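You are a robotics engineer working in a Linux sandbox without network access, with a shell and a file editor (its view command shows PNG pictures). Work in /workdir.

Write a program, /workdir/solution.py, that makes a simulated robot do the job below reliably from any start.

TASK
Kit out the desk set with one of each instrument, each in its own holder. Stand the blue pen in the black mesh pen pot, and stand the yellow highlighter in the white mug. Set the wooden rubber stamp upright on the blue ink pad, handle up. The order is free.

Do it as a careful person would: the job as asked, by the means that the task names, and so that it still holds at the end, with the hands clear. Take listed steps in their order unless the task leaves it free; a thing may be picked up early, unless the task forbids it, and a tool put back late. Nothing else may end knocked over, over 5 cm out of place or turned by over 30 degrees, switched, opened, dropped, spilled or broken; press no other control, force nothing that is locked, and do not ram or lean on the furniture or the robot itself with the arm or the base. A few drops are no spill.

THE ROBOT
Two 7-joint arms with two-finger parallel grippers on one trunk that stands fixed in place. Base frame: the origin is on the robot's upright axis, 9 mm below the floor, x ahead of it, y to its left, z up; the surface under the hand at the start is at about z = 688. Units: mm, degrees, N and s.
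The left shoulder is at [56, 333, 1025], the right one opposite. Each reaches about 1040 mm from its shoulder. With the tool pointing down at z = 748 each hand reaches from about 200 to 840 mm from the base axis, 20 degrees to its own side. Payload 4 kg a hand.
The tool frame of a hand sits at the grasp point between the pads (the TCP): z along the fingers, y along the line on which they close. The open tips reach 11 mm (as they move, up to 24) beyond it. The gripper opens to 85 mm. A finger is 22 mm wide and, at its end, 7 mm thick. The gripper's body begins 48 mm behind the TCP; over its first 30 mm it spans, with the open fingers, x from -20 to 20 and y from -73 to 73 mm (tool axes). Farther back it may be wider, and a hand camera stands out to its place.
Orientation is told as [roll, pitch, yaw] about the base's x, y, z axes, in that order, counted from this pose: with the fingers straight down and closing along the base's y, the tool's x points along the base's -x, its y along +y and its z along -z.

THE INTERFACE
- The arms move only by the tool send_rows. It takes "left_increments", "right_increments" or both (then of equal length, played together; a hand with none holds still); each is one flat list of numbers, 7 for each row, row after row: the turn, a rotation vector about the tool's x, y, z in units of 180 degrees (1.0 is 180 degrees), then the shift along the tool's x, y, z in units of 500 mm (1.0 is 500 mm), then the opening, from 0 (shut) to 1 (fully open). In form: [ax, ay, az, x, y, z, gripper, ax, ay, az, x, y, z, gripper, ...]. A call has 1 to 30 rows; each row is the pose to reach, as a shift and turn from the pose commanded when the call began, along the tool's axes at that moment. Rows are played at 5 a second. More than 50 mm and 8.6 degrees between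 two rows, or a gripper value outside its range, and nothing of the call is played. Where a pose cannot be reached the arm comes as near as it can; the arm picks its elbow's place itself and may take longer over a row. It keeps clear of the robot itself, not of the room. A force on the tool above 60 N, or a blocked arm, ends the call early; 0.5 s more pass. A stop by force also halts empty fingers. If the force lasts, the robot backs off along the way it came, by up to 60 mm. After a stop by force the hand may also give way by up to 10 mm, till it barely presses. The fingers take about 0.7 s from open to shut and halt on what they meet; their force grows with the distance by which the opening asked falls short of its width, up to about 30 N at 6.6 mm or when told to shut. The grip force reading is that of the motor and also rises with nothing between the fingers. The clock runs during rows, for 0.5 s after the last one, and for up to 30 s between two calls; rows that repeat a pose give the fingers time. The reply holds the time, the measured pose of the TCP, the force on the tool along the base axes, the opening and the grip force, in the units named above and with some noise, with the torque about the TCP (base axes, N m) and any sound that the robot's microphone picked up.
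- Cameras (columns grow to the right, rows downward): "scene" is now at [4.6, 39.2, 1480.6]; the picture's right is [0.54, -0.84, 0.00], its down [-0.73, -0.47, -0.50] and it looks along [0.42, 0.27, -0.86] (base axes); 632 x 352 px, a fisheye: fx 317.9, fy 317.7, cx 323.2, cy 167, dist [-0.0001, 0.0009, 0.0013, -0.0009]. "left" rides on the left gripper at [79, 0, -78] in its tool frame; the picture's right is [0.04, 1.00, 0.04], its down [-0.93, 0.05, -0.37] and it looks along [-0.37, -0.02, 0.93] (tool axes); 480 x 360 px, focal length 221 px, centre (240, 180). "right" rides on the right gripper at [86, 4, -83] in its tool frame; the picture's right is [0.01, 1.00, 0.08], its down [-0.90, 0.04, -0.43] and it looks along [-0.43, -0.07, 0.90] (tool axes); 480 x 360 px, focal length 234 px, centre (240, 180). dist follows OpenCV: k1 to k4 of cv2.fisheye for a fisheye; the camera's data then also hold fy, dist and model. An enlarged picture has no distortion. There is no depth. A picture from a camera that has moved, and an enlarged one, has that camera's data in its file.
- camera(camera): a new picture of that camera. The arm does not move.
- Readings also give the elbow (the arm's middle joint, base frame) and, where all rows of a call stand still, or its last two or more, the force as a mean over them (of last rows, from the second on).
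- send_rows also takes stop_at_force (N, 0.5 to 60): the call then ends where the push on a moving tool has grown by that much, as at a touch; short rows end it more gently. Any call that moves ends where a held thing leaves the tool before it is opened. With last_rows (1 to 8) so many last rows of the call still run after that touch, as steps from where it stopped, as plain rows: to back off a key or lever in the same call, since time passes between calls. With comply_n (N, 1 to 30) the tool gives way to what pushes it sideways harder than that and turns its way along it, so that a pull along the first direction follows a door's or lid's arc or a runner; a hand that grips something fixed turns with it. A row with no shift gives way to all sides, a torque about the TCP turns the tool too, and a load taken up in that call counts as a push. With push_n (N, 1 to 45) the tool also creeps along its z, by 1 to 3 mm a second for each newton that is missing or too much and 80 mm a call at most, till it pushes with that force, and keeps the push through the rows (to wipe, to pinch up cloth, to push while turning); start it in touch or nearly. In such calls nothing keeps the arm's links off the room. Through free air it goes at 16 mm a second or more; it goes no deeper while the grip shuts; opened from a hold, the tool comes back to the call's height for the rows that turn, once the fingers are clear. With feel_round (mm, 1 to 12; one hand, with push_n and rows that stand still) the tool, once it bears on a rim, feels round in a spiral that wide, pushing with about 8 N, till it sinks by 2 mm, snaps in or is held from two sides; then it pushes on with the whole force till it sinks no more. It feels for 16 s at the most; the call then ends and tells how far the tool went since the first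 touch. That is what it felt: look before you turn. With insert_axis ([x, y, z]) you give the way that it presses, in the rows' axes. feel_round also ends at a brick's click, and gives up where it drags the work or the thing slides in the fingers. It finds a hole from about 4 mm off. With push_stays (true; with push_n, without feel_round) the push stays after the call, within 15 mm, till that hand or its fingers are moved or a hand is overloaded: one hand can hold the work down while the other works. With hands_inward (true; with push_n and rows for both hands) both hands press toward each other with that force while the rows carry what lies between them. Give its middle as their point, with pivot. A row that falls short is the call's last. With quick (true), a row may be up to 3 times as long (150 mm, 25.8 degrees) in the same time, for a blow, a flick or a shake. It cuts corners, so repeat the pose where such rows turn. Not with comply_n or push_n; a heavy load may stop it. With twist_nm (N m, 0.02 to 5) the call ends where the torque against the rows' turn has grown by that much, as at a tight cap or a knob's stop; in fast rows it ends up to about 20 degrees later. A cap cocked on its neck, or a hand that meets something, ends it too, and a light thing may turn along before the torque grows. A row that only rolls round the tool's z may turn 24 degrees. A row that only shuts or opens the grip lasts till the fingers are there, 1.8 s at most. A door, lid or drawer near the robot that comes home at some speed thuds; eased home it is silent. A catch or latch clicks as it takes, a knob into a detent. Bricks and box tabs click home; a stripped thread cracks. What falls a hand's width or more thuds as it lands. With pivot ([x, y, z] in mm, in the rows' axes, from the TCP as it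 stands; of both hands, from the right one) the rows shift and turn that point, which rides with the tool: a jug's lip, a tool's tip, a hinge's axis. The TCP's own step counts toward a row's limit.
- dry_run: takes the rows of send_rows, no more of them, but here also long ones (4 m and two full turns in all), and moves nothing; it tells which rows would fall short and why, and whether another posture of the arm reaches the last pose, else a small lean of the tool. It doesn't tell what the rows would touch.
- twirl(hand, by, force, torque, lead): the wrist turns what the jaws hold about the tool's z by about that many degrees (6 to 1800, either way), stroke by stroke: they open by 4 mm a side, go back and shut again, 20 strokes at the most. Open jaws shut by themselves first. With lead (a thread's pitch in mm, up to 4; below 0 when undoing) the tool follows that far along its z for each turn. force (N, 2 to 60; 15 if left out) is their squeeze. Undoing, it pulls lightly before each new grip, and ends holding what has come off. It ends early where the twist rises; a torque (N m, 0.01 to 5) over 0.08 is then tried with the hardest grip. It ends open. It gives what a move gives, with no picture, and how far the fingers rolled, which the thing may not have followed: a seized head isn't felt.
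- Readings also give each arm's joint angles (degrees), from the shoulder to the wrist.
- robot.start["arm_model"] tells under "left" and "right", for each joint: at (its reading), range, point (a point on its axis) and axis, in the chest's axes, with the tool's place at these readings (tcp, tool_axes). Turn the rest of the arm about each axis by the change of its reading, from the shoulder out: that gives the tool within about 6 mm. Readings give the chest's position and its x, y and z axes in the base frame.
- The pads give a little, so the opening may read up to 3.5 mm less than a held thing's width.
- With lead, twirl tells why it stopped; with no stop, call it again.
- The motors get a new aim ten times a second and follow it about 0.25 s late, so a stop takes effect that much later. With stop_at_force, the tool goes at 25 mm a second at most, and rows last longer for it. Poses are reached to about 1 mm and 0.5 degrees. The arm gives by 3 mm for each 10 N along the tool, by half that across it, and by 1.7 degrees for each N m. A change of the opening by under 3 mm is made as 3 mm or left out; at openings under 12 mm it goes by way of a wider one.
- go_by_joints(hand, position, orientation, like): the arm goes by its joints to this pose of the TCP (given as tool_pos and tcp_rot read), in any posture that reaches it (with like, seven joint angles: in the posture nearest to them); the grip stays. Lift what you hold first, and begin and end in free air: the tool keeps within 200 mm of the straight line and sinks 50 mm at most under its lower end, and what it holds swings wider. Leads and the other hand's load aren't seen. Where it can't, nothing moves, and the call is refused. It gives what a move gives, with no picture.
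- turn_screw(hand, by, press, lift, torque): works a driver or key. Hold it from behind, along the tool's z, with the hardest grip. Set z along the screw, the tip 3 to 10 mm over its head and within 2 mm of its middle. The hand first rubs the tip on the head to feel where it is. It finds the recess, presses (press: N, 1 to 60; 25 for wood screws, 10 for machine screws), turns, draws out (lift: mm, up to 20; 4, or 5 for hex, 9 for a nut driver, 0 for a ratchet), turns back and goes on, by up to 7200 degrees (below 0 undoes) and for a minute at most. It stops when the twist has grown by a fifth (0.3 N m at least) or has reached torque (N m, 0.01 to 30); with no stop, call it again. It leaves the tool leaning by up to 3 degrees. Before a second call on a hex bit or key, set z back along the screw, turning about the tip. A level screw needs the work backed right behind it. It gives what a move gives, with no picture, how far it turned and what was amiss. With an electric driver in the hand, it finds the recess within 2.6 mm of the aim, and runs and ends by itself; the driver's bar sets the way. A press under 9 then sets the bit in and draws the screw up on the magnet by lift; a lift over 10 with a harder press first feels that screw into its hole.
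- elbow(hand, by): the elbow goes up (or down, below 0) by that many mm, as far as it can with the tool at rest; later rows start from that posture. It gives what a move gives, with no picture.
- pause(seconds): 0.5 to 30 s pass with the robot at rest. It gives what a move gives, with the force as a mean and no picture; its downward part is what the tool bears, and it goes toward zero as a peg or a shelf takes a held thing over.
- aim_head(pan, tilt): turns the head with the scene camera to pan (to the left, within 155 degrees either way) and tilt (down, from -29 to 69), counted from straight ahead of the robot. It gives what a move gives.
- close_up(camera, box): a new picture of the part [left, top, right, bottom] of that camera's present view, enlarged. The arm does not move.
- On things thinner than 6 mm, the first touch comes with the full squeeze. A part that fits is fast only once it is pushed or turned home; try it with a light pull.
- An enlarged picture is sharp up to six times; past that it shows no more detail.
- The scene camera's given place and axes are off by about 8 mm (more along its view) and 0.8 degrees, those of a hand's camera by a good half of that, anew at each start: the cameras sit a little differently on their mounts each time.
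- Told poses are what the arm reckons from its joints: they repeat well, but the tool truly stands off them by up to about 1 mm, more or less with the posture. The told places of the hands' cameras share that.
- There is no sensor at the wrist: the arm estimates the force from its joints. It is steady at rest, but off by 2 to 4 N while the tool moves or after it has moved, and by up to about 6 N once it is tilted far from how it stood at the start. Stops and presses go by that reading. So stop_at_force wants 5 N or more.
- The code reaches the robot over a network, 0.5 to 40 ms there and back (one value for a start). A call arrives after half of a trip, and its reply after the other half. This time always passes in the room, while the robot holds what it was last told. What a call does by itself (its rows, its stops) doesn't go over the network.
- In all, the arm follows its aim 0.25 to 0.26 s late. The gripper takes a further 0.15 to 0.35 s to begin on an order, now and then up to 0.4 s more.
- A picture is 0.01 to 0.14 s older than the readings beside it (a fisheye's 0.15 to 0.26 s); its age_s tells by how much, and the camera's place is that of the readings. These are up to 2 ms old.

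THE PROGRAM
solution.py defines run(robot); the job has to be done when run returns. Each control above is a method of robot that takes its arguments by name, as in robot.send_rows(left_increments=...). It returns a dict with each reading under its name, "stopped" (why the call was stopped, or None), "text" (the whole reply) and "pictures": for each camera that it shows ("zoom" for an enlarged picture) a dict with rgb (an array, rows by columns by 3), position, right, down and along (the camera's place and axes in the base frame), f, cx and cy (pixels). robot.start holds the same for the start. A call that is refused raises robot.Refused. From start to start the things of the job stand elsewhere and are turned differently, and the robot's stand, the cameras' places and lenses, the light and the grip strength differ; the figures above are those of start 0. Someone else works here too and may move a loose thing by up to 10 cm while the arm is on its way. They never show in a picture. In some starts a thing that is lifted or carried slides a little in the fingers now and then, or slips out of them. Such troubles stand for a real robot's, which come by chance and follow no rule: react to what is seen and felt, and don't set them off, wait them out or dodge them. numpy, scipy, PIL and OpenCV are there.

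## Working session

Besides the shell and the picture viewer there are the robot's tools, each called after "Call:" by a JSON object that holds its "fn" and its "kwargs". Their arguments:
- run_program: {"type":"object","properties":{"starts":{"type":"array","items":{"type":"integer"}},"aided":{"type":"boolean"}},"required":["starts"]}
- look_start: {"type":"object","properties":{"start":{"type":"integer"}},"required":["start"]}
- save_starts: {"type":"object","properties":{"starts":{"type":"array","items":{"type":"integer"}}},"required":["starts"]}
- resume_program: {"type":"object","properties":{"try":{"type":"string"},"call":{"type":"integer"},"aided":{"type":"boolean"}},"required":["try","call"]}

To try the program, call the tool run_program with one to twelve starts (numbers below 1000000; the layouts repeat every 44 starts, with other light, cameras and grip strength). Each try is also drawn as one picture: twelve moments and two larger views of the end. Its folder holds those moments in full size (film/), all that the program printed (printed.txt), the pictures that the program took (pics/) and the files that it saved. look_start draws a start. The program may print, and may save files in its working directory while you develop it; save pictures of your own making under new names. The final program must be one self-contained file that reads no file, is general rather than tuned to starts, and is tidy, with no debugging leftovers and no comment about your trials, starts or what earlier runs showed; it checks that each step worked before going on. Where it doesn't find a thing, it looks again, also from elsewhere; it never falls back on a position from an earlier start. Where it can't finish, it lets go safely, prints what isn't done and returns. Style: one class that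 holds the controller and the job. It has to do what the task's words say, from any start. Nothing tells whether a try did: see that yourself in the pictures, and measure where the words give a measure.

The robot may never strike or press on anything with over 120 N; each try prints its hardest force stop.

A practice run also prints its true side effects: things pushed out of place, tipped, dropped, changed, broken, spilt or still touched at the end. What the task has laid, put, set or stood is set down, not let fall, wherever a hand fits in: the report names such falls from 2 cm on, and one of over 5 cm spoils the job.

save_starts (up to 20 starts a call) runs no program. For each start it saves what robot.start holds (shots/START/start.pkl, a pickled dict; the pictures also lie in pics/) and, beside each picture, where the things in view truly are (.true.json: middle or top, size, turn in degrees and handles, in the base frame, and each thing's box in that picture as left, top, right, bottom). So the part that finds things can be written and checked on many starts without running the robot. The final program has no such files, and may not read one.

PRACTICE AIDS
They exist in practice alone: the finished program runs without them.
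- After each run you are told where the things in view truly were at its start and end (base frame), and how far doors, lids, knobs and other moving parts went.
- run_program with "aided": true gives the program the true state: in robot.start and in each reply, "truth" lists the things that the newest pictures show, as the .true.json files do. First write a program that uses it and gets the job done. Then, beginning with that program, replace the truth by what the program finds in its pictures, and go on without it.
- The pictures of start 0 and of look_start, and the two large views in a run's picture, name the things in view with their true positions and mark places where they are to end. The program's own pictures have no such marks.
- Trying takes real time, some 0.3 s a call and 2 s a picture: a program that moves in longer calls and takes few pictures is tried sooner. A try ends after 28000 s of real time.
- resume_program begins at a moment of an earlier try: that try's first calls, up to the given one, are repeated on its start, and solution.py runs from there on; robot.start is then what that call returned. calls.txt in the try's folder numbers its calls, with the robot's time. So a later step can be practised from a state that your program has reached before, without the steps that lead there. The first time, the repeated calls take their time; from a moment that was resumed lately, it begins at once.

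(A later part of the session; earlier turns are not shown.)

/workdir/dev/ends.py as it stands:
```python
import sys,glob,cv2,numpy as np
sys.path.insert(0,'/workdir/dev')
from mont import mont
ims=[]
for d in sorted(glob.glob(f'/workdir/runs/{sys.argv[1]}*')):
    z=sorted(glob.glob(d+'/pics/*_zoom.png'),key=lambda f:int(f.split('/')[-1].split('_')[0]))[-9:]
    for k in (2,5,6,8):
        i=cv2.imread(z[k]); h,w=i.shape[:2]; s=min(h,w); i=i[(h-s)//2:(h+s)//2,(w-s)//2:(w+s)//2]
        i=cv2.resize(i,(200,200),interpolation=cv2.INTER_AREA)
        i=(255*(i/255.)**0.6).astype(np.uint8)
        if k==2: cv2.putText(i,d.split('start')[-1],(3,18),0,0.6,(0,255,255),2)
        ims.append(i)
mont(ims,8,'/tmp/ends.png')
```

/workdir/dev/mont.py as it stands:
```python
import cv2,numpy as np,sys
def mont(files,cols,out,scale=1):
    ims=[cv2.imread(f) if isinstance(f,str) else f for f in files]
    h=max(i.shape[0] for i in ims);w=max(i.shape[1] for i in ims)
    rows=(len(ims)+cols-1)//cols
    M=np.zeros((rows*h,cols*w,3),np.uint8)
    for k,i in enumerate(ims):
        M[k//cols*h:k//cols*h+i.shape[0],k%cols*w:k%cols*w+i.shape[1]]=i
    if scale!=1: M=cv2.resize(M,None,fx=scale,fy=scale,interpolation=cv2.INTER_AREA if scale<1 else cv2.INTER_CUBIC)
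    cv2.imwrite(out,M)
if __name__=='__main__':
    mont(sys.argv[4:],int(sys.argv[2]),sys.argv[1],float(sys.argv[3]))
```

View /tmp/ends.png

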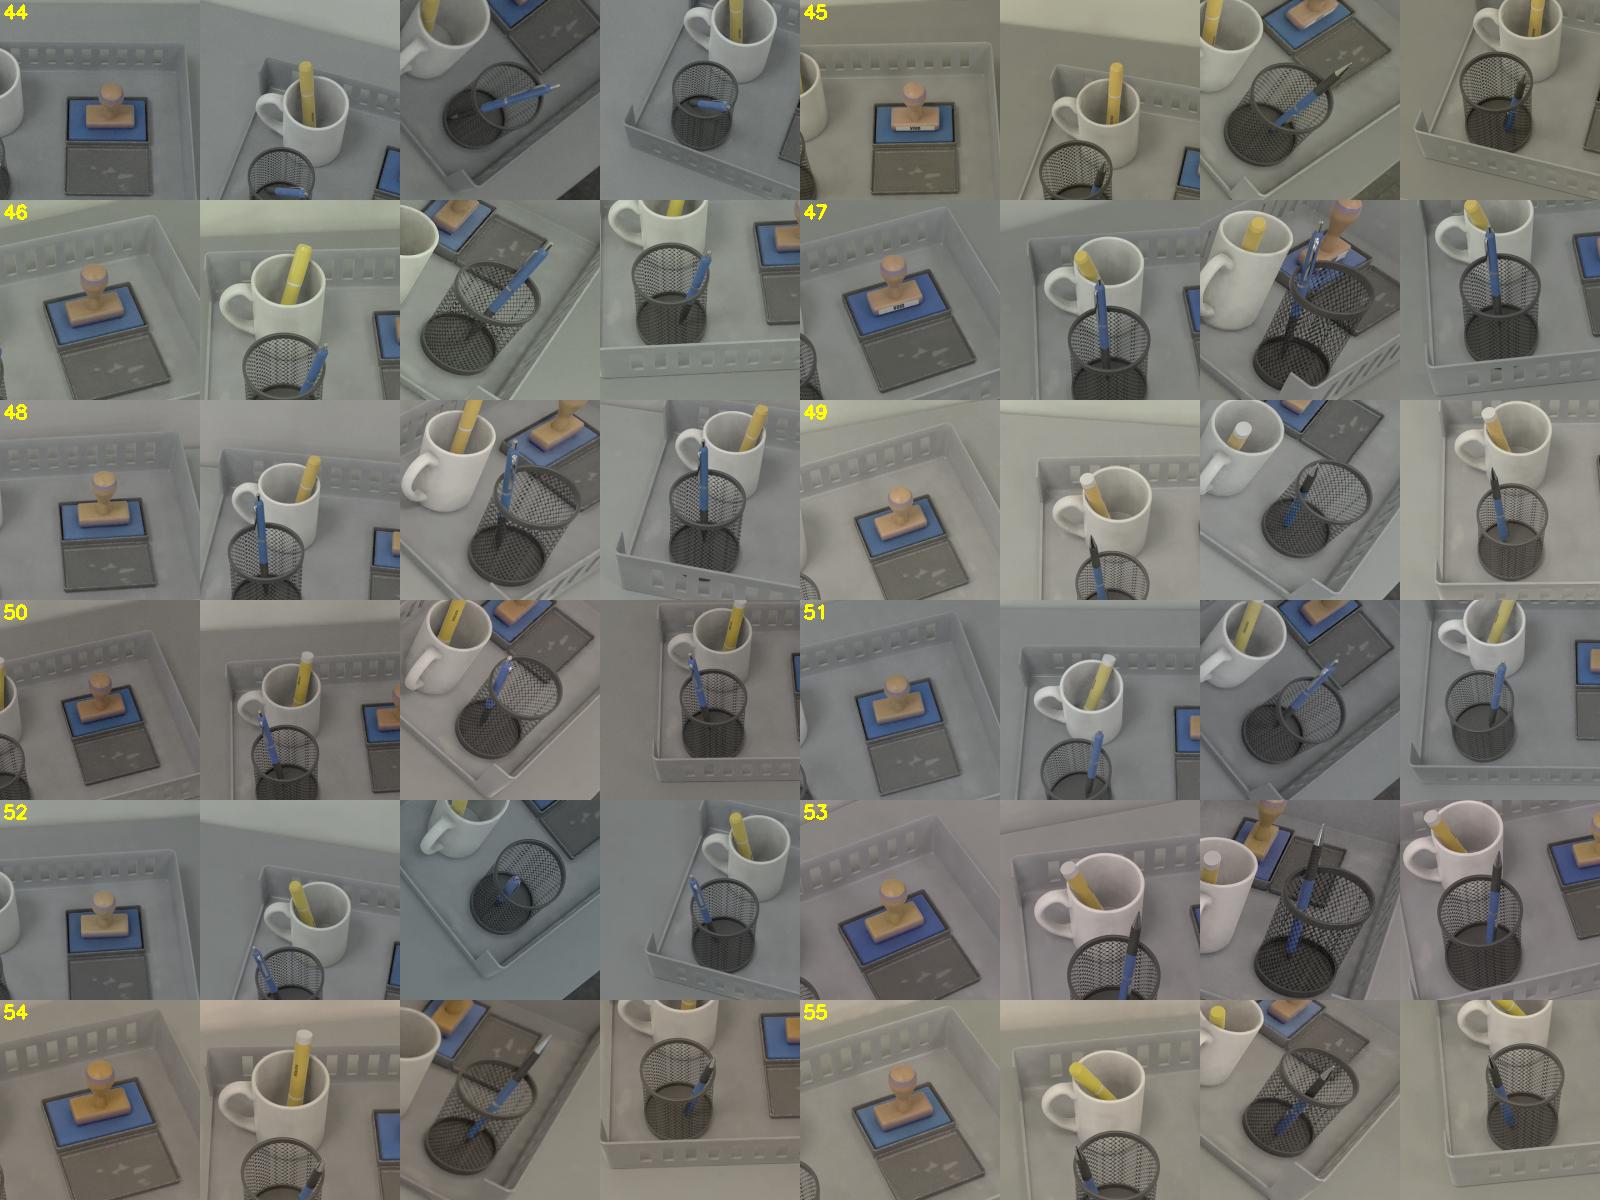

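Call:
{"fn": "run_program", "kwargs": {"starts": [56,57,58,59,60,61,62,63,64,65,66,67]}}

```text
start 56: the program ran to its end; ended at 351 s after 338 calls; force stops 0; side effects: none; picture: runs/021_start56/film.png
truly, at the start (base frame, mm): pen middle [596.0, 241.0, 670.0], turned 170.0 degrees; pen pot middle [659.0, 84.0, 713.0], turned 98.0 degrees; highlighter middle [652.0, -274.0, 673.0], turned -175.0 degrees; mug middle [752.0, 103.0, 710.0], turned 96.0 degrees; rubber stamp middle [746.0, 304.0, 702.0], turned 115.0 degrees; ink pad top [758.0, -43.0, 682.0], turned 96.0 degrees; sponge middle [579.0, 407.0, 681.0]; surface cleaner trigger middle [692.0, 601.0, 873.0], turned to -0.0 degrees (shut 0.0, open 20.0)
truly, at the end (base frame, mm): pen middle [661.0, 105.0, 734.0], turned 86.0 degrees; pen pot middle [658.0, 83.0, 713.0], turned 98.0 degrees; highlighter middle [758.0, 72.0, 728.0], turned -74.0 degrees; mug middle [751.0, 103.0, 710.0], turned 96.0 degrees; rubber stamp middle [758.0, -44.0, 718.0], turned 95.0 degrees; ink pad top [758.0, -43.0, 682.0], turned 96.0 degrees; surface cleaner trigger middle [692.0, 601.0, 873.0], turned to -0.0 degrees (shut 0.0, open 20.0)
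truly, parts that move: surface cleaner trigger turns from 0 (shut) to 20 (open) degrees: -0 at the start, -0 to -0 on the way, -0 at the end; middle stationery cupboard door turns from 0 (shut) to 108 (open) degrees: 0 at the start, 0 to 0 on the way, 0 at the end; right stationery cupboard door turns from 0 (shut) to 108 (open) degrees: 0 at the start, 0 to 0 on the way, 0 at the end; left stationery cupboard door turns from 0 (shut) to 108 (open) degrees: 0 at the start, 0 to 0 on the way, 0 at the end
Done: stamp to the ink pad
Done: highlighter to the mug
Done: pen to the pen pot

start 57: the program ran to its end; ended at 373 s after 347 calls; force stops 0; side effects: none; picture: runs/021_start57/film.png
truly, at the start (base frame, mm): pen middle [350.0, 234.0, 759.0], turned 171.0 degrees; pen pot middle [384.0, 17.0, 806.0], turned 90.0 degrees; highlighter middle [321.0, -356.0, 762.0], turned 170.0 degrees; mug middle [492.0, 24.0, 803.0], turned 90.0 degrees; rubber stamp middle [497.0, 212.0, 794.0], turned 83.0 degrees; ink pad top [481.0, -141.0, 773.0], turned 90.0 degrees; out tray middle [442.0, -71.0, 786.0], turned 180.0 degrees; ink pad middle [442.0, -140.0, 766.0], turned 90.0 degrees
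truly, at the end (base frame, mm): pen middle [402.0, 36.0, 831.0], turned -135.0 degrees; pen pot middle [384.0, 18.0, 806.0], turned 90.0 degrees; highlighter middle [485.0, 25.0, 822.0], turned -73.0 degrees; mug middle [492.0, 24.0, 803.0], turned 89.0 degrees; rubber stamp middle [477.0, -138.0, 813.0], turned 88.0 degrees; ink pad top [481.0, -141.0, 773.0], turned 90.0 degrees; surface cleaner trigger middle [482.0, 581.0, 985.0], turned to -0.0 degrees (shut 0.0, open 20.0); surface cleaner middle [517.0, 567.0, 892.0], turned -21.0 degrees; magazine file middle [456.0, -698.0, 909.0], turned -57.0 degrees
truly, parts that move: surface cleaner trigger turns from 0 (shut) to 20 (open) degrees: -0 at the start, -0 to -0 on the way, -0 at the end; right stationery cupboard door turns from 0 (shut) to 108 (open) degrees: 0 at the start, 0 to 0 on the way, 0 at the end
Setback: the highlighter is no longer where it was
Done: stamp to the ink pad
Done: highlighter to the mug
Done: pen to the pen pot

start 58: the program ran to its end; ended at 350 s after 332 calls; force stops 0; side effects: none; picture: runs/021_start58/film.png
truly, at the start (base frame, mm): pen middle [654.0, 354.0, 770.0], turned 101.0 degrees; pen pot middle [462.0, 125.0, 821.0], turned 92.0 degrees; highlighter middle [436.0, -444.0, 773.0], turned 48.0 degrees; mug middle [569.0, 137.0, 815.0], turned 92.0 degrees; rubber stamp middle [410.0, 330.0, 805.0], turned -160.0 degrees; ink pad top [563.0, -27.0, 784.0], turned 92.0 degrees; ink pad middle [528.0, -29.0, 778.0], turned 92.0 degrees; out tray middle [525.0, 40.0, 797.0], turned -178.0 degrees
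truly, at the end (base frame, mm): pen middle [483.0, 143.0, 848.0], turned 46.0 degrees; pen pot middle [463.0, 125.0, 821.0], turned 92.0 degrees; highlighter middle [569.0, 140.0, 836.0], turned 90.0 degrees; mug middle [569.0, 137.0, 815.0], turned 92.0 degrees; rubber stamp middle [563.0, -29.0, 825.0], turned 93.0 degrees; ink pad top [563.0, -27.0, 784.0], turned 92.0 degrees; magazine file middle [456.0, -655.0, 921.0], turned -93.0 degrees; surface cleaner middle [506.0, 690.0, 905.0], turned -100.0 degrees; sponge middle [454.0, 513.0, 782.0]
truly, parts that move: surface cleaner trigger turns from 0 (shut) to 20 (open) degrees: -0 at the start, -0 to -0 on the way, -0 at the end; right stationery cupboard door turns from 0 (shut) to 108 (open) degrees: 0 at the start, 0 to 0 on the way, 0 at the end
Done: stamp to the ink pad
Done: highlighter to the mug
Done: pen to the pen pot

start 59: the program ran to its end; ended at 366 s after 340 calls; force stops 0; side effects: none; picture: runs/021_start59/film.png
truly, at the start (base frame, mm): pen middle [639.0, 237.0, 771.0], turned -167.0 degrees; pen pot middle [469.0, 87.0, 819.0], turned 88.0 degrees; highlighter middle [535.0, -458.0, 775.0], turned -94.0 degrees; mug middle [582.0, 94.0, 824.0], turned 88.0 degrees; rubber stamp middle [720.0, 376.0, 807.0], turned -146.0 degrees; ink pad top [563.0, -80.0, 783.0], turned 88.0 degrees; ink pad middle [525.0, -78.0, 778.0], turned 88.0 degrees; out tray middle [527.0, -7.0, 799.0], turned 178.0 degrees; sponge middle [502.0, 431.0, 783.0]; surface cleaner trigger middle [532.0, 602.0, 1004.0], turned to -0.0 degrees (shut 0.0, open 20.0)
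truly, at the end (base frame, mm): pen middle [464.0, 112.0, 844.0], turned 104.0 degrees; pen pot middle [469.0, 87.0, 819.0], turned 88.0 degrees; highlighter middle [595.0, 91.0, 847.0], turned -127.0 degrees; mug middle [582.0, 94.0, 824.0], turned 88.0 degrees; rubber stamp middle [558.0, -83.0, 825.0], turned 92.0 degrees; ink pad top [564.0, -80.0, 783.0], turned 88.0 degrees; surface cleaner trigger middle [532.0, 602.0, 1004.0], turned to -0.0 degrees (shut 0.0, open 20.0); surface cleaner middle [548.0, 567.0, 908.0], turned -67.0 degrees
truly, parts that move: surface cleaner trigger turns from 0 (shut) to 20 (open) degrees: -0 at the start, -0 to -0 on the way, -0 at the end
Done: stamp to the ink pad
Done: highlighter to the mug
Done: pen to the pen pot

start 60: the program ran to its end; ended at 313 s after 321 calls; force stops 0; side effects: none; picture: runs/021_start60/film.png
truly, at the start (base frame, mm): pen middle [401.0, 154.0, 711.0], turned 157.0 degrees; pen pot middle [396.0, -26.0, 760.0], turned 84.0 degrees; highlighter middle [304.0, -399.0, 714.0], turned 163.0 degrees; mug middle [508.0, -35.0, 753.0], turned 88.0 degrees; rubber stamp middle [519.0, 130.0, 743.0], turned 86.0 degrees; ink pad top [472.0, -203.0, 723.0], turned 83.0 degrees; ink pad middle [438.0, -199.0, 717.0], turned 83.0 degrees; out tray middle [446.0, -127.0, 740.0], turned 173.0 degrees
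truly, at the end (base frame, mm): pen middle [416.0, -45.0, 786.0], turned 133.0 degrees; pen pot middle [397.0, -27.0, 760.0], turned 83.0 degrees; highlighter middle [519.0, -62.0, 770.0], turned 140.0 degrees; mug middle [508.0, -35.0, 753.0], turned 88.0 degrees; rubber stamp middle [468.0, -203.0, 760.0], turned 83.0 degrees; ink pad top [472.0, -203.0, 723.0], turned 83.0 degrees
truly, parts that move: surface cleaner trigger turns from 0 (shut) to 20 (open) degrees: -0 at the start, -0 to -0 on the way, -0 at the end; right stationery cupboard door turns from 0 (shut) to 108 (open) degrees: 0 at the start, 0 to 0 on the way, 0 at the end; middle stationery cupboard door turns from 0 (shut) to 108 (open) degrees: 0 at the start, 0 to 0 on the way, 0 at the end
Done: stamp to the ink pad
Done: highlighter to the mug
Done: pen to the pen pot

start 61: the program ran to its end; ended at 384 s after 354 calls; force stops 0; side effects: none; picture: runs/021_start61/film.png
truly, at the start (base frame, mm): pen middle [569.0, 150.0, 792.0], turned -111.0 degrees; pen pot middle [429.0, -47.0, 842.0], turned 91.0 degrees; highlighter middle [425.0, -571.0, 795.0], turned 38.0 degrees; mug middle [548.0, -37.0, 841.0], turned 91.0 degrees; rubber stamp middle [452.0, 317.0, 828.0], turned -1.0 degrees; ink pad top [534.0, -219.0, 805.0], turned 91.0 degrees; ink pad middle [497.0, -219.0, 799.0], turned 91.0 degrees; out tray middle [495.0, -144.0, 822.0], turned -179.0 degrees; magazine file middle [503.0, -640.0, 943.0], turned -50.0 degrees
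truly, at the end (base frame, mm): pen middle [453.0, -33.0, 867.0], turned -139.0 degrees; pen pot middle [429.0, -47.0, 842.0], turned 91.0 degrees; highlighter middle [548.0, -34.0, 863.0], turned -98.0 degrees; mug middle [548.0, -37.0, 841.0], turned 91.0 degrees; rubber stamp middle [532.0, -218.0, 847.0], turned -89.0 degrees; ink pad top [534.0, -219.0, 805.0], turned 91.0 degrees; surface cleaner trigger middle [508.0, 777.0, 1027.0], turned to -0.0 degrees (shut 0.0, open 20.0); magazine file middle [503.0, -640.0, 943.0], turned -50.0 degrees; surface cleaner middle [520.0, 740.0, 931.0], turned -71.0 degrees; sponge middle [431.0, 526.0, 804.0]
truly, parts that move: surface cleaner trigger turns from 0 (shut) to 20 (open) degrees: -0 at the start, -0 to -0 on the way, -0 at the end; right stationery cupboard door turns from 0 (shut) to 108 (open) degrees: 0 at the start, 0 to 0 on the way, 0 at the end
Done: stamp to the ink pad
Done: highlighter to the mug
Done: pen to the pen pot

start 62: the program ran to its end; ended at 343 s after 329 calls; force stops 0; side effects: none; picture: runs/021_start62/film.png
truly, at the start (base frame, mm): pen middle [493.0, 232.0, 767.0], turned -31.0 degrees; pen pot middle [400.0, -5.0, 820.0], turned 92.0 degrees; highlighter middle [369.0, -584.0, 770.0], turned -155.0 degrees; mug middle [515.0, 8.0, 813.0], turned 92.0 degrees; rubber stamp middle [675.0, 204.0, 802.0], turned 54.0 degrees; ink pad top [505.0, -168.0, 781.0], turned 92.0 degrees; out tray middle [466.0, -96.0, 796.0], turned -178.0 degrees; ink pad middle [470.0, -170.0, 775.0], turned 92.0 degrees; sponge middle [494.0, 414.0, 778.0]
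truly, at the end (base frame, mm): pen middle [383.0, 19.0, 847.0], turned -56.0 degrees; pen pot middle [400.0, -4.0, 820.0], turned 92.0 degrees; highlighter middle [510.0, 9.0, 834.0], turned -74.0 degrees; mug middle [515.0, 8.0, 813.0], turned 92.0 degrees; rubber stamp middle [505.0, -165.0, 822.0], turned 91.0 degrees; ink pad top [505.0, -168.0, 781.0], turned 92.0 degrees; surface cleaner trigger middle [560.0, 580.0, 996.0], turned to -0.0 degrees (shut 0.0, open 20.0); surface cleaner middle [597.0, 570.0, 902.0], turned -16.0 degrees
truly, parts that move: surface cleaner trigger turns from 0 (shut) to 20 (open) degrees: -0 at the start, -0 to -0 on the way, -0 at the end; right stationery cupboard door turns from 0 (shut) to 108 (open) degrees: 0 at the start, 0 to 0 on the way, 0 at the end; left stationery cupboard door turns from 0 (shut) to 108 (open) degrees: 0 at the start, 0 to 0 on the way, 0 at the end
Done: stamp to the ink pad
Done: highlighter to the mug
Done: pen to the pen pot

start 63: the program ran to its end; ended at 397 s after 361 calls; force stops 0; side effects: none; picture: runs/021_start63/film.png
truly, at the start (base frame, mm): pen middle [485.0, 473.0, 749.0], turned 121.0 degrees; pen pot middle [452.0, 108.0, 800.0], turned 105.0 degrees; highlighter middle [582.0, -263.0, 752.0], turned 33.0 degrees; mug middle [559.0, 144.0, 796.0], turned 105.0 degrees; rubber stamp middle [321.0, 293.0, 783.0], turned -168.0 degrees; ink pad top [588.0, -25.0, 762.0], turned 105.0 degrees; ink pad middle [554.0, -35.0, 756.0], turned 105.0 degrees; out tray middle [535.0, 34.0, 777.0], turned -165.0 degrees; sponge middle [361.0, 476.0, 760.0]
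truly, at the end (base frame, mm): pen middle [445.0, 80.0, 826.0], turned 79.0 degrees; pen pot middle [452.0, 106.0, 800.0], turned 104.0 degrees; highlighter middle [563.0, 147.0, 817.0], turned -90.0 degrees; mug middle [559.0, 144.0, 796.0], turned 105.0 degrees; rubber stamp middle [588.0, -26.0, 802.0], turned 101.0 degrees; ink pad top [588.0, -25.0, 762.0], turned 105.0 degrees; surface cleaner middle [529.0, 647.0, 882.0], turned -123.0 degrees
truly, parts that move: surface cleaner trigger turns from 0 (shut) to 20 (open) degrees: -0 at the start, -0 to -0 on the way, -0 at the end; left stationery cupboard door turns from 0 (shut) to 108 (open) degrees: 0 at the start, 0 to 0 on the way, 0 at the end
Setback: the pen is no longer where it was
Done: stamp to the ink pad
Done: highlighter to the mug
Done: pen to the pen pot

start 64: the program ran to its end; ended at 443 s after 394 calls; force stops 0; side effects: none; picture: runs/021_start64/film.png
truly, at the start (base frame, mm): pen middle [295.0, 160.0, 706.0], turned 113.0 degrees; pen pot middle [466.0, 12.0, 751.0], turned 94.0 degrees; highlighter middle [350.0, -230.0, 710.0], turned 107.0 degrees; mug middle [573.0, 27.0, 752.0], turned 94.0 degrees; rubber stamp middle [410.0, 159.0, 738.0], turned 123.0 degrees; ink pad top [568.0, -138.0, 718.0], turned 94.0 degrees; ink pad middle [535.0, -141.0, 713.0], turned 94.0 degrees; out tray middle [530.0, -72.0, 733.0], turned -176.0 degrees
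truly, at the end (base frame, mm): pen middle [490.0, -1.0, 774.0], turned 166.0 degrees; pen pot middle [468.0, 10.0, 751.0], turned 93.0 degrees; highlighter middle [573.0, 29.0, 773.0], turned -86.0 degrees; mug middle [573.0, 27.0, 752.0], turned 94.0 degrees; rubber stamp middle [569.0, -138.0, 755.0], turned 95.0 degrees; ink pad top [569.0, -138.0, 718.0], turned 94.0 degrees; surface cleaner trigger middle [416.0, 560.0, 915.0], turned to -0.0 degrees (shut 0.0, open 20.0); surface cleaner middle [426.0, 527.0, 829.0], turned -74.0 degrees
truly, parts that move: surface cleaner trigger turns from 0 (shut) to 20 (open) degrees: -0 at the start, -0 to -0 on the way, -0 at the end; middle stationery cupboard door turns from 0 (shut) to 108 (open) degrees: 0 at the start, 0 to 0 on the way, 0 at the end
Setback: the pen has slipped from the fingers
Done: stamp to the ink pad
Done: highlighter to the mug
Done: pen to the pen pot

start 65: the program ran to its end; ended at 736 s after 591 calls; force stops 0; side effects: none; picture: runs/021_start65/film.png
truly, at the start (base frame, mm): pen middle [442.0, -125.0, 710.0], turned 160.0 degrees; pen pot middle [449.0, -264.0, 759.0], turned 90.0 degrees; highlighter middle [605.0, -599.0, 713.0], turned -39.0 degrees; mug middle [561.0, -256.0, 755.0], turned 90.0 degrees; rubber stamp middle [596.0, 77.0, 742.0], turned -103.0 degrees; ink pad top [545.0, -427.0, 721.0], turned 90.0 degrees; ink pad middle [511.0, -428.0, 716.0], turned 90.0 degrees; out tray middle [511.0, -356.0, 738.0], turned -180.0 degrees
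truly, at the end (base frame, mm): pen middle [478.0, -266.0, 784.0], turned 169.0 degrees; pen pot middle [450.0, -264.0, 759.0], turned 90.0 degrees; highlighter middle [581.0, -278.0, 775.0], turned 171.0 degrees; mug middle [561.0, -256.0, 755.0], turned 90.0 degrees; rubber stamp middle [543.0, -431.0, 759.0], turned -91.0 degrees; ink pad top [545.0, -427.0, 721.0], turned 90.0 degrees; surface cleaner trigger middle [557.0, 532.0, 921.0], turned to -0.0 degrees (shut 0.0, open 20.0); surface cleaner middle [550.0, 498.0, 834.0], turned -102.0 degrees
truly, parts that move: surface cleaner trigger turns from 0 (shut) to 20 (open) degrees: -0 at the start, -0 to -0 on the way, -0 at the end; middle stationery cupboard door turns from 0 (shut) to 108 (open) degrees: 0 at the start, 0 to 0 on the way, 0 at the end
Setback: the highlighter has slipped from the fingers
Setback: the pen has slipped from the fingers
Setback: the pen is no longer where it was
Setback: the pen has slipped from the fingers
Setback: the pen is no longer where it was
Setback: the pen is no longer where it was
Done: stamp to the ink pad
Done: highlighter to the mug
Done: pen to the pen pot

start 66: the program ran to its end; ended at 380 s after 349 calls; force stops 0; side effects: none; picture: runs/021_start66/film.png
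truly, at the start (base frame, mm): pen middle [393.0, 408.0, 773.0], turned 76.0 degrees; pen pot middle [495.0, 157.0, 824.0], turned 73.0 degrees; highlighter middle [327.0, -39.0, 777.0], turned -108.0 degrees; mug middle [604.0, 133.0, 822.0], turned 73.0 degrees; rubber stamp middle [554.0, 434.0, 809.0], turned 89.0 degrees; ink pad top [545.0, -27.0, 785.0], turned 73.0 degrees; surface cleaner trigger middle [560.0, 696.0, 1005.0], turned to -0.0 degrees (shut 0.0, open 20.0); surface cleaner middle [554.0, 658.0, 910.0], turned -100.0 degrees; sponge middle [482.0, 486.0, 785.0]; out tray middle [526.0, 53.0, 801.0], turned 163.0 degrees; ink pad middle [506.0, -15.0, 780.0], turned 73.0 degrees
truly, at the end (base frame, mm): pen middle [515.0, 177.0, 851.0], turned -130.0 degrees; pen pot middle [495.0, 157.0, 824.0], turned 73.0 degrees; highlighter middle [593.0, 94.0, 843.0], turned -106.0 degrees; mug middle [604.0, 133.0, 822.0], turned 73.0 degrees; rubber stamp middle [545.0, -27.0, 826.0], turned 73.0 degrees; ink pad top [545.0, -27.0, 785.0], turned 73.0 degrees; surface cleaner trigger middle [560.0, 696.0, 1005.0], turned to -0.0 degrees (shut 0.0, open 20.0); surface cleaner middle [554.0, 658.0, 910.0], turned -100.0 degrees; sponge middle [482.0, 486.0, 785.0]
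truly, parts that move: surface cleaner trigger turns from 0 (shut) to 20 (open) degrees: -0 at the start, -0 to -0 on the way, -0 at the end; middle stationery cupboard door turns from 0 (shut) to 108 (open) degrees: 0 at the start, 0 to 0 on the way, 0 at the end; left stationery cupboard door turns from 0 (shut) to 108 (open) degrees: 0 at the start, 0 to 0 on the way, 0 at the end
Setback: the pen is no longer where it was
Done: stamp to the ink pad
Done: highlighter to the mug
Done: pen to the pen pot

start 67: the program ran to its end; ended at 417 s after 389 calls; force stops 0; side effects: none; picture: runs/021_start67/film.png
truly, at the start (base frame, mm): pen middle [621.0, 322.0, 774.0], turned -6.0 degrees; pen pot middle [579.0, 189.0, 828.0], turned 84.0 degrees; highlighter middle [433.0, -340.0, 777.0], turned -73.0 degrees; mug middle [703.0, 185.0, 824.0], turned 84.0 degrees; rubber stamp middle [884.0, 354.0, 809.0], turned -79.0 degrees; ink pad top [665.0, 0.0, 786.0], turned 84.0 degrees; ink pad middle [629.0, 3.0, 780.0], turned 84.0 degrees; out tray middle [636.0, 82.0, 805.0], turned 174.0 degrees; sponge middle [634.0, 518.0, 785.0]
truly, at the end (base frame, mm): pen middle [602.0, 207.0, 856.0], turned 46.0 degrees; pen pot middle [579.0, 189.0, 828.0], turned 84.0 degrees; highlighter middle [712.0, 148.0, 846.0], turned 119.0 degrees; mug middle [703.0, 185.0, 824.0], turned 84.0 degrees; rubber stamp middle [663.0, -1.0, 827.0], turned -95.0 degrees; ink pad top [665.0, 0.0, 786.0], turned 84.0 degrees; surface cleaner trigger middle [700.0, 685.0, 1006.0], turned to -0.0 degrees (shut 0.0, open 20.0); magazine file middle [626.0, -714.0, 928.0], turned -96.0 degrees
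truly, parts that move: surface cleaner trigger turns from 0 (shut) to 20 (open) degrees: -0 at the start, -0 to -0 on the way, -0 at the end
Done: stamp to the ink pad
Done: highlighter to the mug
Done: pen to the pen pot
```

```bash
cd /workdir && python3 dev/ends.py 021
```

```text
(no output)
```

View /tmp/ends.png

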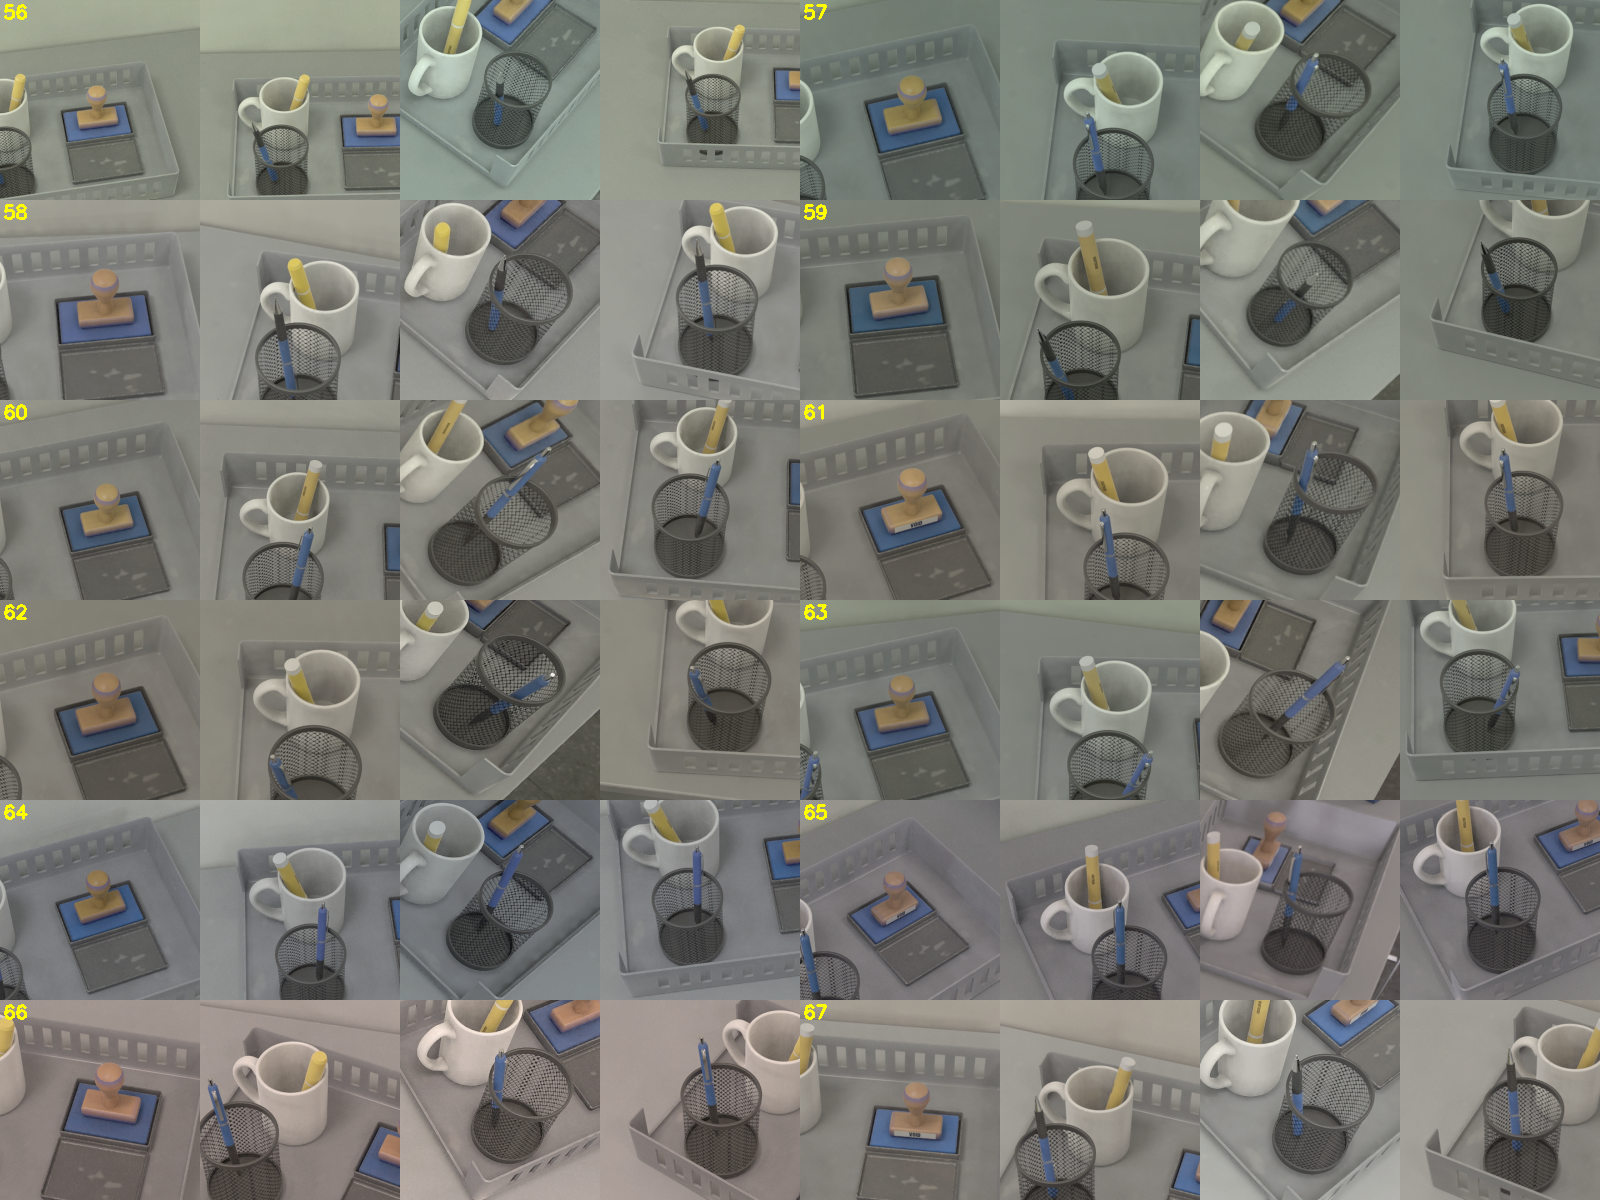

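View /workdir/runs/021_start65/film.png

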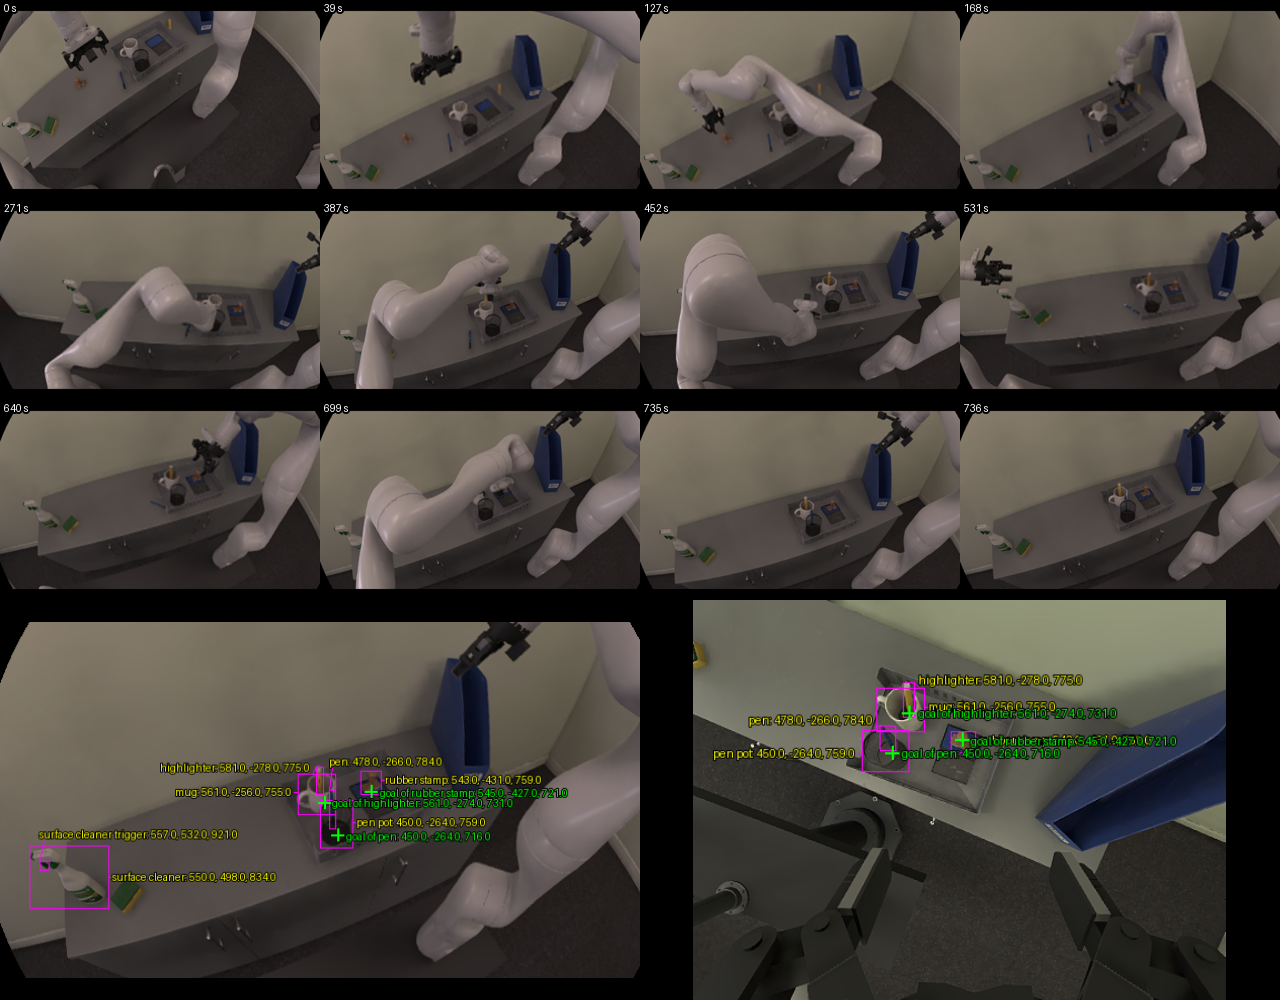

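```bash
cd /workdir && grep -n pause runs/021_start65/calls.txt; awk '$1>=395 && $1<=545 {printf "%s:%s:%s ", $1,$2,substr($4,1,5)}' runs/021_start65/calls.txt; echo; ls runs/021_start65/pics | grep png | tail -130 | tr '\n' ' '; cat runs/021_start65/pics/$(ls runs/021_start65/pics | grep json | tail -1)
```

```text
262:262 278.0 s pause
383:383 461.5 s pause
401:401 492.9 s pause
441:441 560.9 s pause
470:470 593.1 s pause
488:488 621.1 s pause
395:482.1:send_ 396:484.2:go_by 397:486.8:go_by 398:489.1:go_by 399:490.8:go_by 400:490.9:close 401:492.9:pause 402:494.8:go_by 403:497.0:go_by 404:499.5:go_by 405:501.7:go_by 406:503.8:send_ 407:504.7:go_by 408:507.4:go_by 409:509.7:go_by 410:509.7:close 411:512.4:go_by 412:512.4:close 413:515.2:go_by 414:517.2:go_by 415:519.0:go_by 416:520.9:go_by 417:522.9:go_by 418:524.6:go_by 419:524.6:close 420:527.2:go_by 421:527.2:close 422:529.4:go_by 423:531.5:go_by 424:533.3:go_by 425:537.9:send_ 426:539.7:go_by 427:541.6:go_by 428:543.5:go_by 429:545.3:go_by 430:545.4:close 431:547.3:send_ 432:547.4:close 433:549.3:send_ 434:549.3:close 435:554.4:send_ 436:555.4:send_ 437:555.4:close 438:557.4:send_ 439:557.4:camer 440:558.9:send_ 441:560.9:pause 442:563.2:send_ 443:564.9:go_by 444:566.8:go_by 445:568.7:go_by 446:570.5:go_by 447:572.8:send_ 448:574.0:go_by 449:574.0:close 450:574.1:close 451:575.4:aim_h 452:575.4:camer 453:575.5:close 454:575.7:close 455:575.7:close 456:576.9:aim_h 457:576.9:camer 458:577.0:close 459:577.6:close 460:577.7:close 461:578.9:aim_h 462:578.9:camer 463:578.9:close 464:582.6:send_ 465:584.7:go_by 466:587.2:go_by 467:589.3:go_by 468:591.0:go_by 469:591.0:close 470:593.1:pause 471:595.0:go_by 472:597.1:go_by 473:599.6:go_by 474:601.7:go_by 475:603.8:send_ 476:605.1:go_by 477:605.1:close 478:605.1:close 479:606.2:aim_h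 480:606.2:camer 481:606.3:close 482:610.1:send_ 483:612.4:go_by 484:615.0:go_by 485:617.2:go_by 486:619.0:go_by 487:619.0:close 488:621.1:pause 489:623.0:go_by 490:625.2:go_by 491:627.9:go_by 492:630.2:go_by 493:632.3:send_ 494:633.6:go_by 495:635.4:go_by 496:637.5:go_by 497:637.5:close 498:640.0:go_by 499:640.0:close 500:642.1:go_by 501:644.1:go_by 502:645.9:go_by 503:647.8:go_by 504:649.9:go_by 505:651.8:go_by 506:651.8:close 507:654.4:go_by 508:654.5:close 509:656.6:go_by 510:658.7:go_by 511:660.6:go_by 512:666.0:send_ 513:667.7:go_by 514:669.6:go_by 515:671.5:go_by 516:673.5:go_by 517:673.5:close 518:675.5:send_ 519:675.5:close 520:677.3:send_ 521:677.3:close 522:682.0:send_ 523:682.9:send_ 524:683.0:close 525:684.9:send_ 526:685.0:camer 527:687.3:send_ 528:687.3:camer 529:687.4:close 530:687.4:close 531:688.5:aim_h 532:688.5:camer 533:688.5:close 534:690.7:go_by 535:693.4:go_by 536:696.1:go_by 537:696.9:go_by 538:696.9:camer 539:696.9:close 540:697.0:close 541:698.1:aim_h 542:698.2:camer 543:698.2:close 544:698.2:close 545:698.3:close 
281_zoom.png 283_zoom.png 287_zoom.png 289_left.png 305_zoom.png 307_zoom.png 314_zoom.png 320_zoom.png 332_zoom.png 334_zoom.png 336_zoom.png 339_zoom.png 341_left.png 343_left.png 344_zoom.png 345_zoom.png 347_scene.png 348_zoom.png 354_left.png 355_zoom.png 356_zoom.png 358_scene.png 359_zoom.png 360_zoom.png 361_zoom.png 363_scene.png 364_zoom.png 366_left.png 367_zoom.png 368_zoom.png 370_scene.png 371_zoom.png 372_zoom.png 373_zoom.png 375_scene.png 376_zoom.png 382_zoom.png 383_zoom.png 385_scene.png 386_zoom.png 398_zoom.png 400_zoom.png 402_zoom.png 405_zoom.png 407_left.png 409_left.png 410_zoom.png 411_zoom.png 414_scene.png 415_zoom.png 427_zoom.png 428_zoom.png 430_scene.png 431_zoom.png 437_zoom.png 448_zoom.png 450_zoom.png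 457_zoom.png 459_zoom.png 469_zoom.png 471_zoom.png 473_zoom.png 476_zoom.png 478_left.png 489_zoom.png 490_zoom.png 492_scene.png 493_zoom.png 494_zoom.png 495_zoom.png 497_scene.png 498_zoom.png 499_zoom.png 500_zoom.png 502_scene.png 503_zoom.png 509_zoom.png 517_zoom.png 518_zoom.png 520_scene.png 521_zoom.png 527_zoom.png 537_zoom.png 540_zoom.png 547_zoom.png 549_zoom.png 558_zoom.png 561_zoom.png 563_zoom.png 566_zoom.png 568_left.png 570_left.png 571_zoom.png 572_zoom.png 574_scene.png 575_zoom.png 580_left.png 581_zoom.png 582_zoom.png 584_scene.png 585_zoom.png 586_zoom.png 587_zoom.png 589_scene.png 590_zoom.png 592_left.png 593_zoom.png 594_zoom.png 596_scene.png 597_zoom.png 598_zoom.png 599_zoom.png 601_scene.png 602_zoom.png 608_zoom.png 609_zoom.png 611_scene.png 612_zoom.png 619_zoom.png 620_zoom.png 622_scene.png 623_zoom.png 624_zoom.png 625_zoom.png 627_scene.png 628_zoom.png 629_zoom.png 630_zoom.png 632_scene.png 633_zoom.png {"position": [17.8, -34.6, 1491.0], "right": [-0.4241, -0.9056, 0.0], "down": [-0.7135, 0.3342, -0.6158], "along": [0.5577, -0.2612, -0.7879], "f": 2357.6, "cx": 273.2, "cy": 226.8, "age_s": 0.175}
```

```bash
cd /workdir/runs/021_start65/pics && python3 - <<'E'
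import sys,cv2,numpy as np
sys.path.insert(0,'/workdir/dev')
from mont import mont
ims=[]
for k in (427,428,431,437,469,499,500,503,509,517,518,521,527,558,561):
    i=cv2.imread(f'{k}_zoom.png'); i=cv2.resize(i,(320,int(320*i.shape[0]/i.shape[1])),interpolation=cv2.INTER_AREA)
    i=(255*(i/255.)**0.6).astype(np.uint8); cv2.putText(i,str(k),(3,18),0,0.6,(0,255,255),2); ims.append(i)
mont(ims,5,'/tmp/m.png')
E
```

```text
(no output)
```

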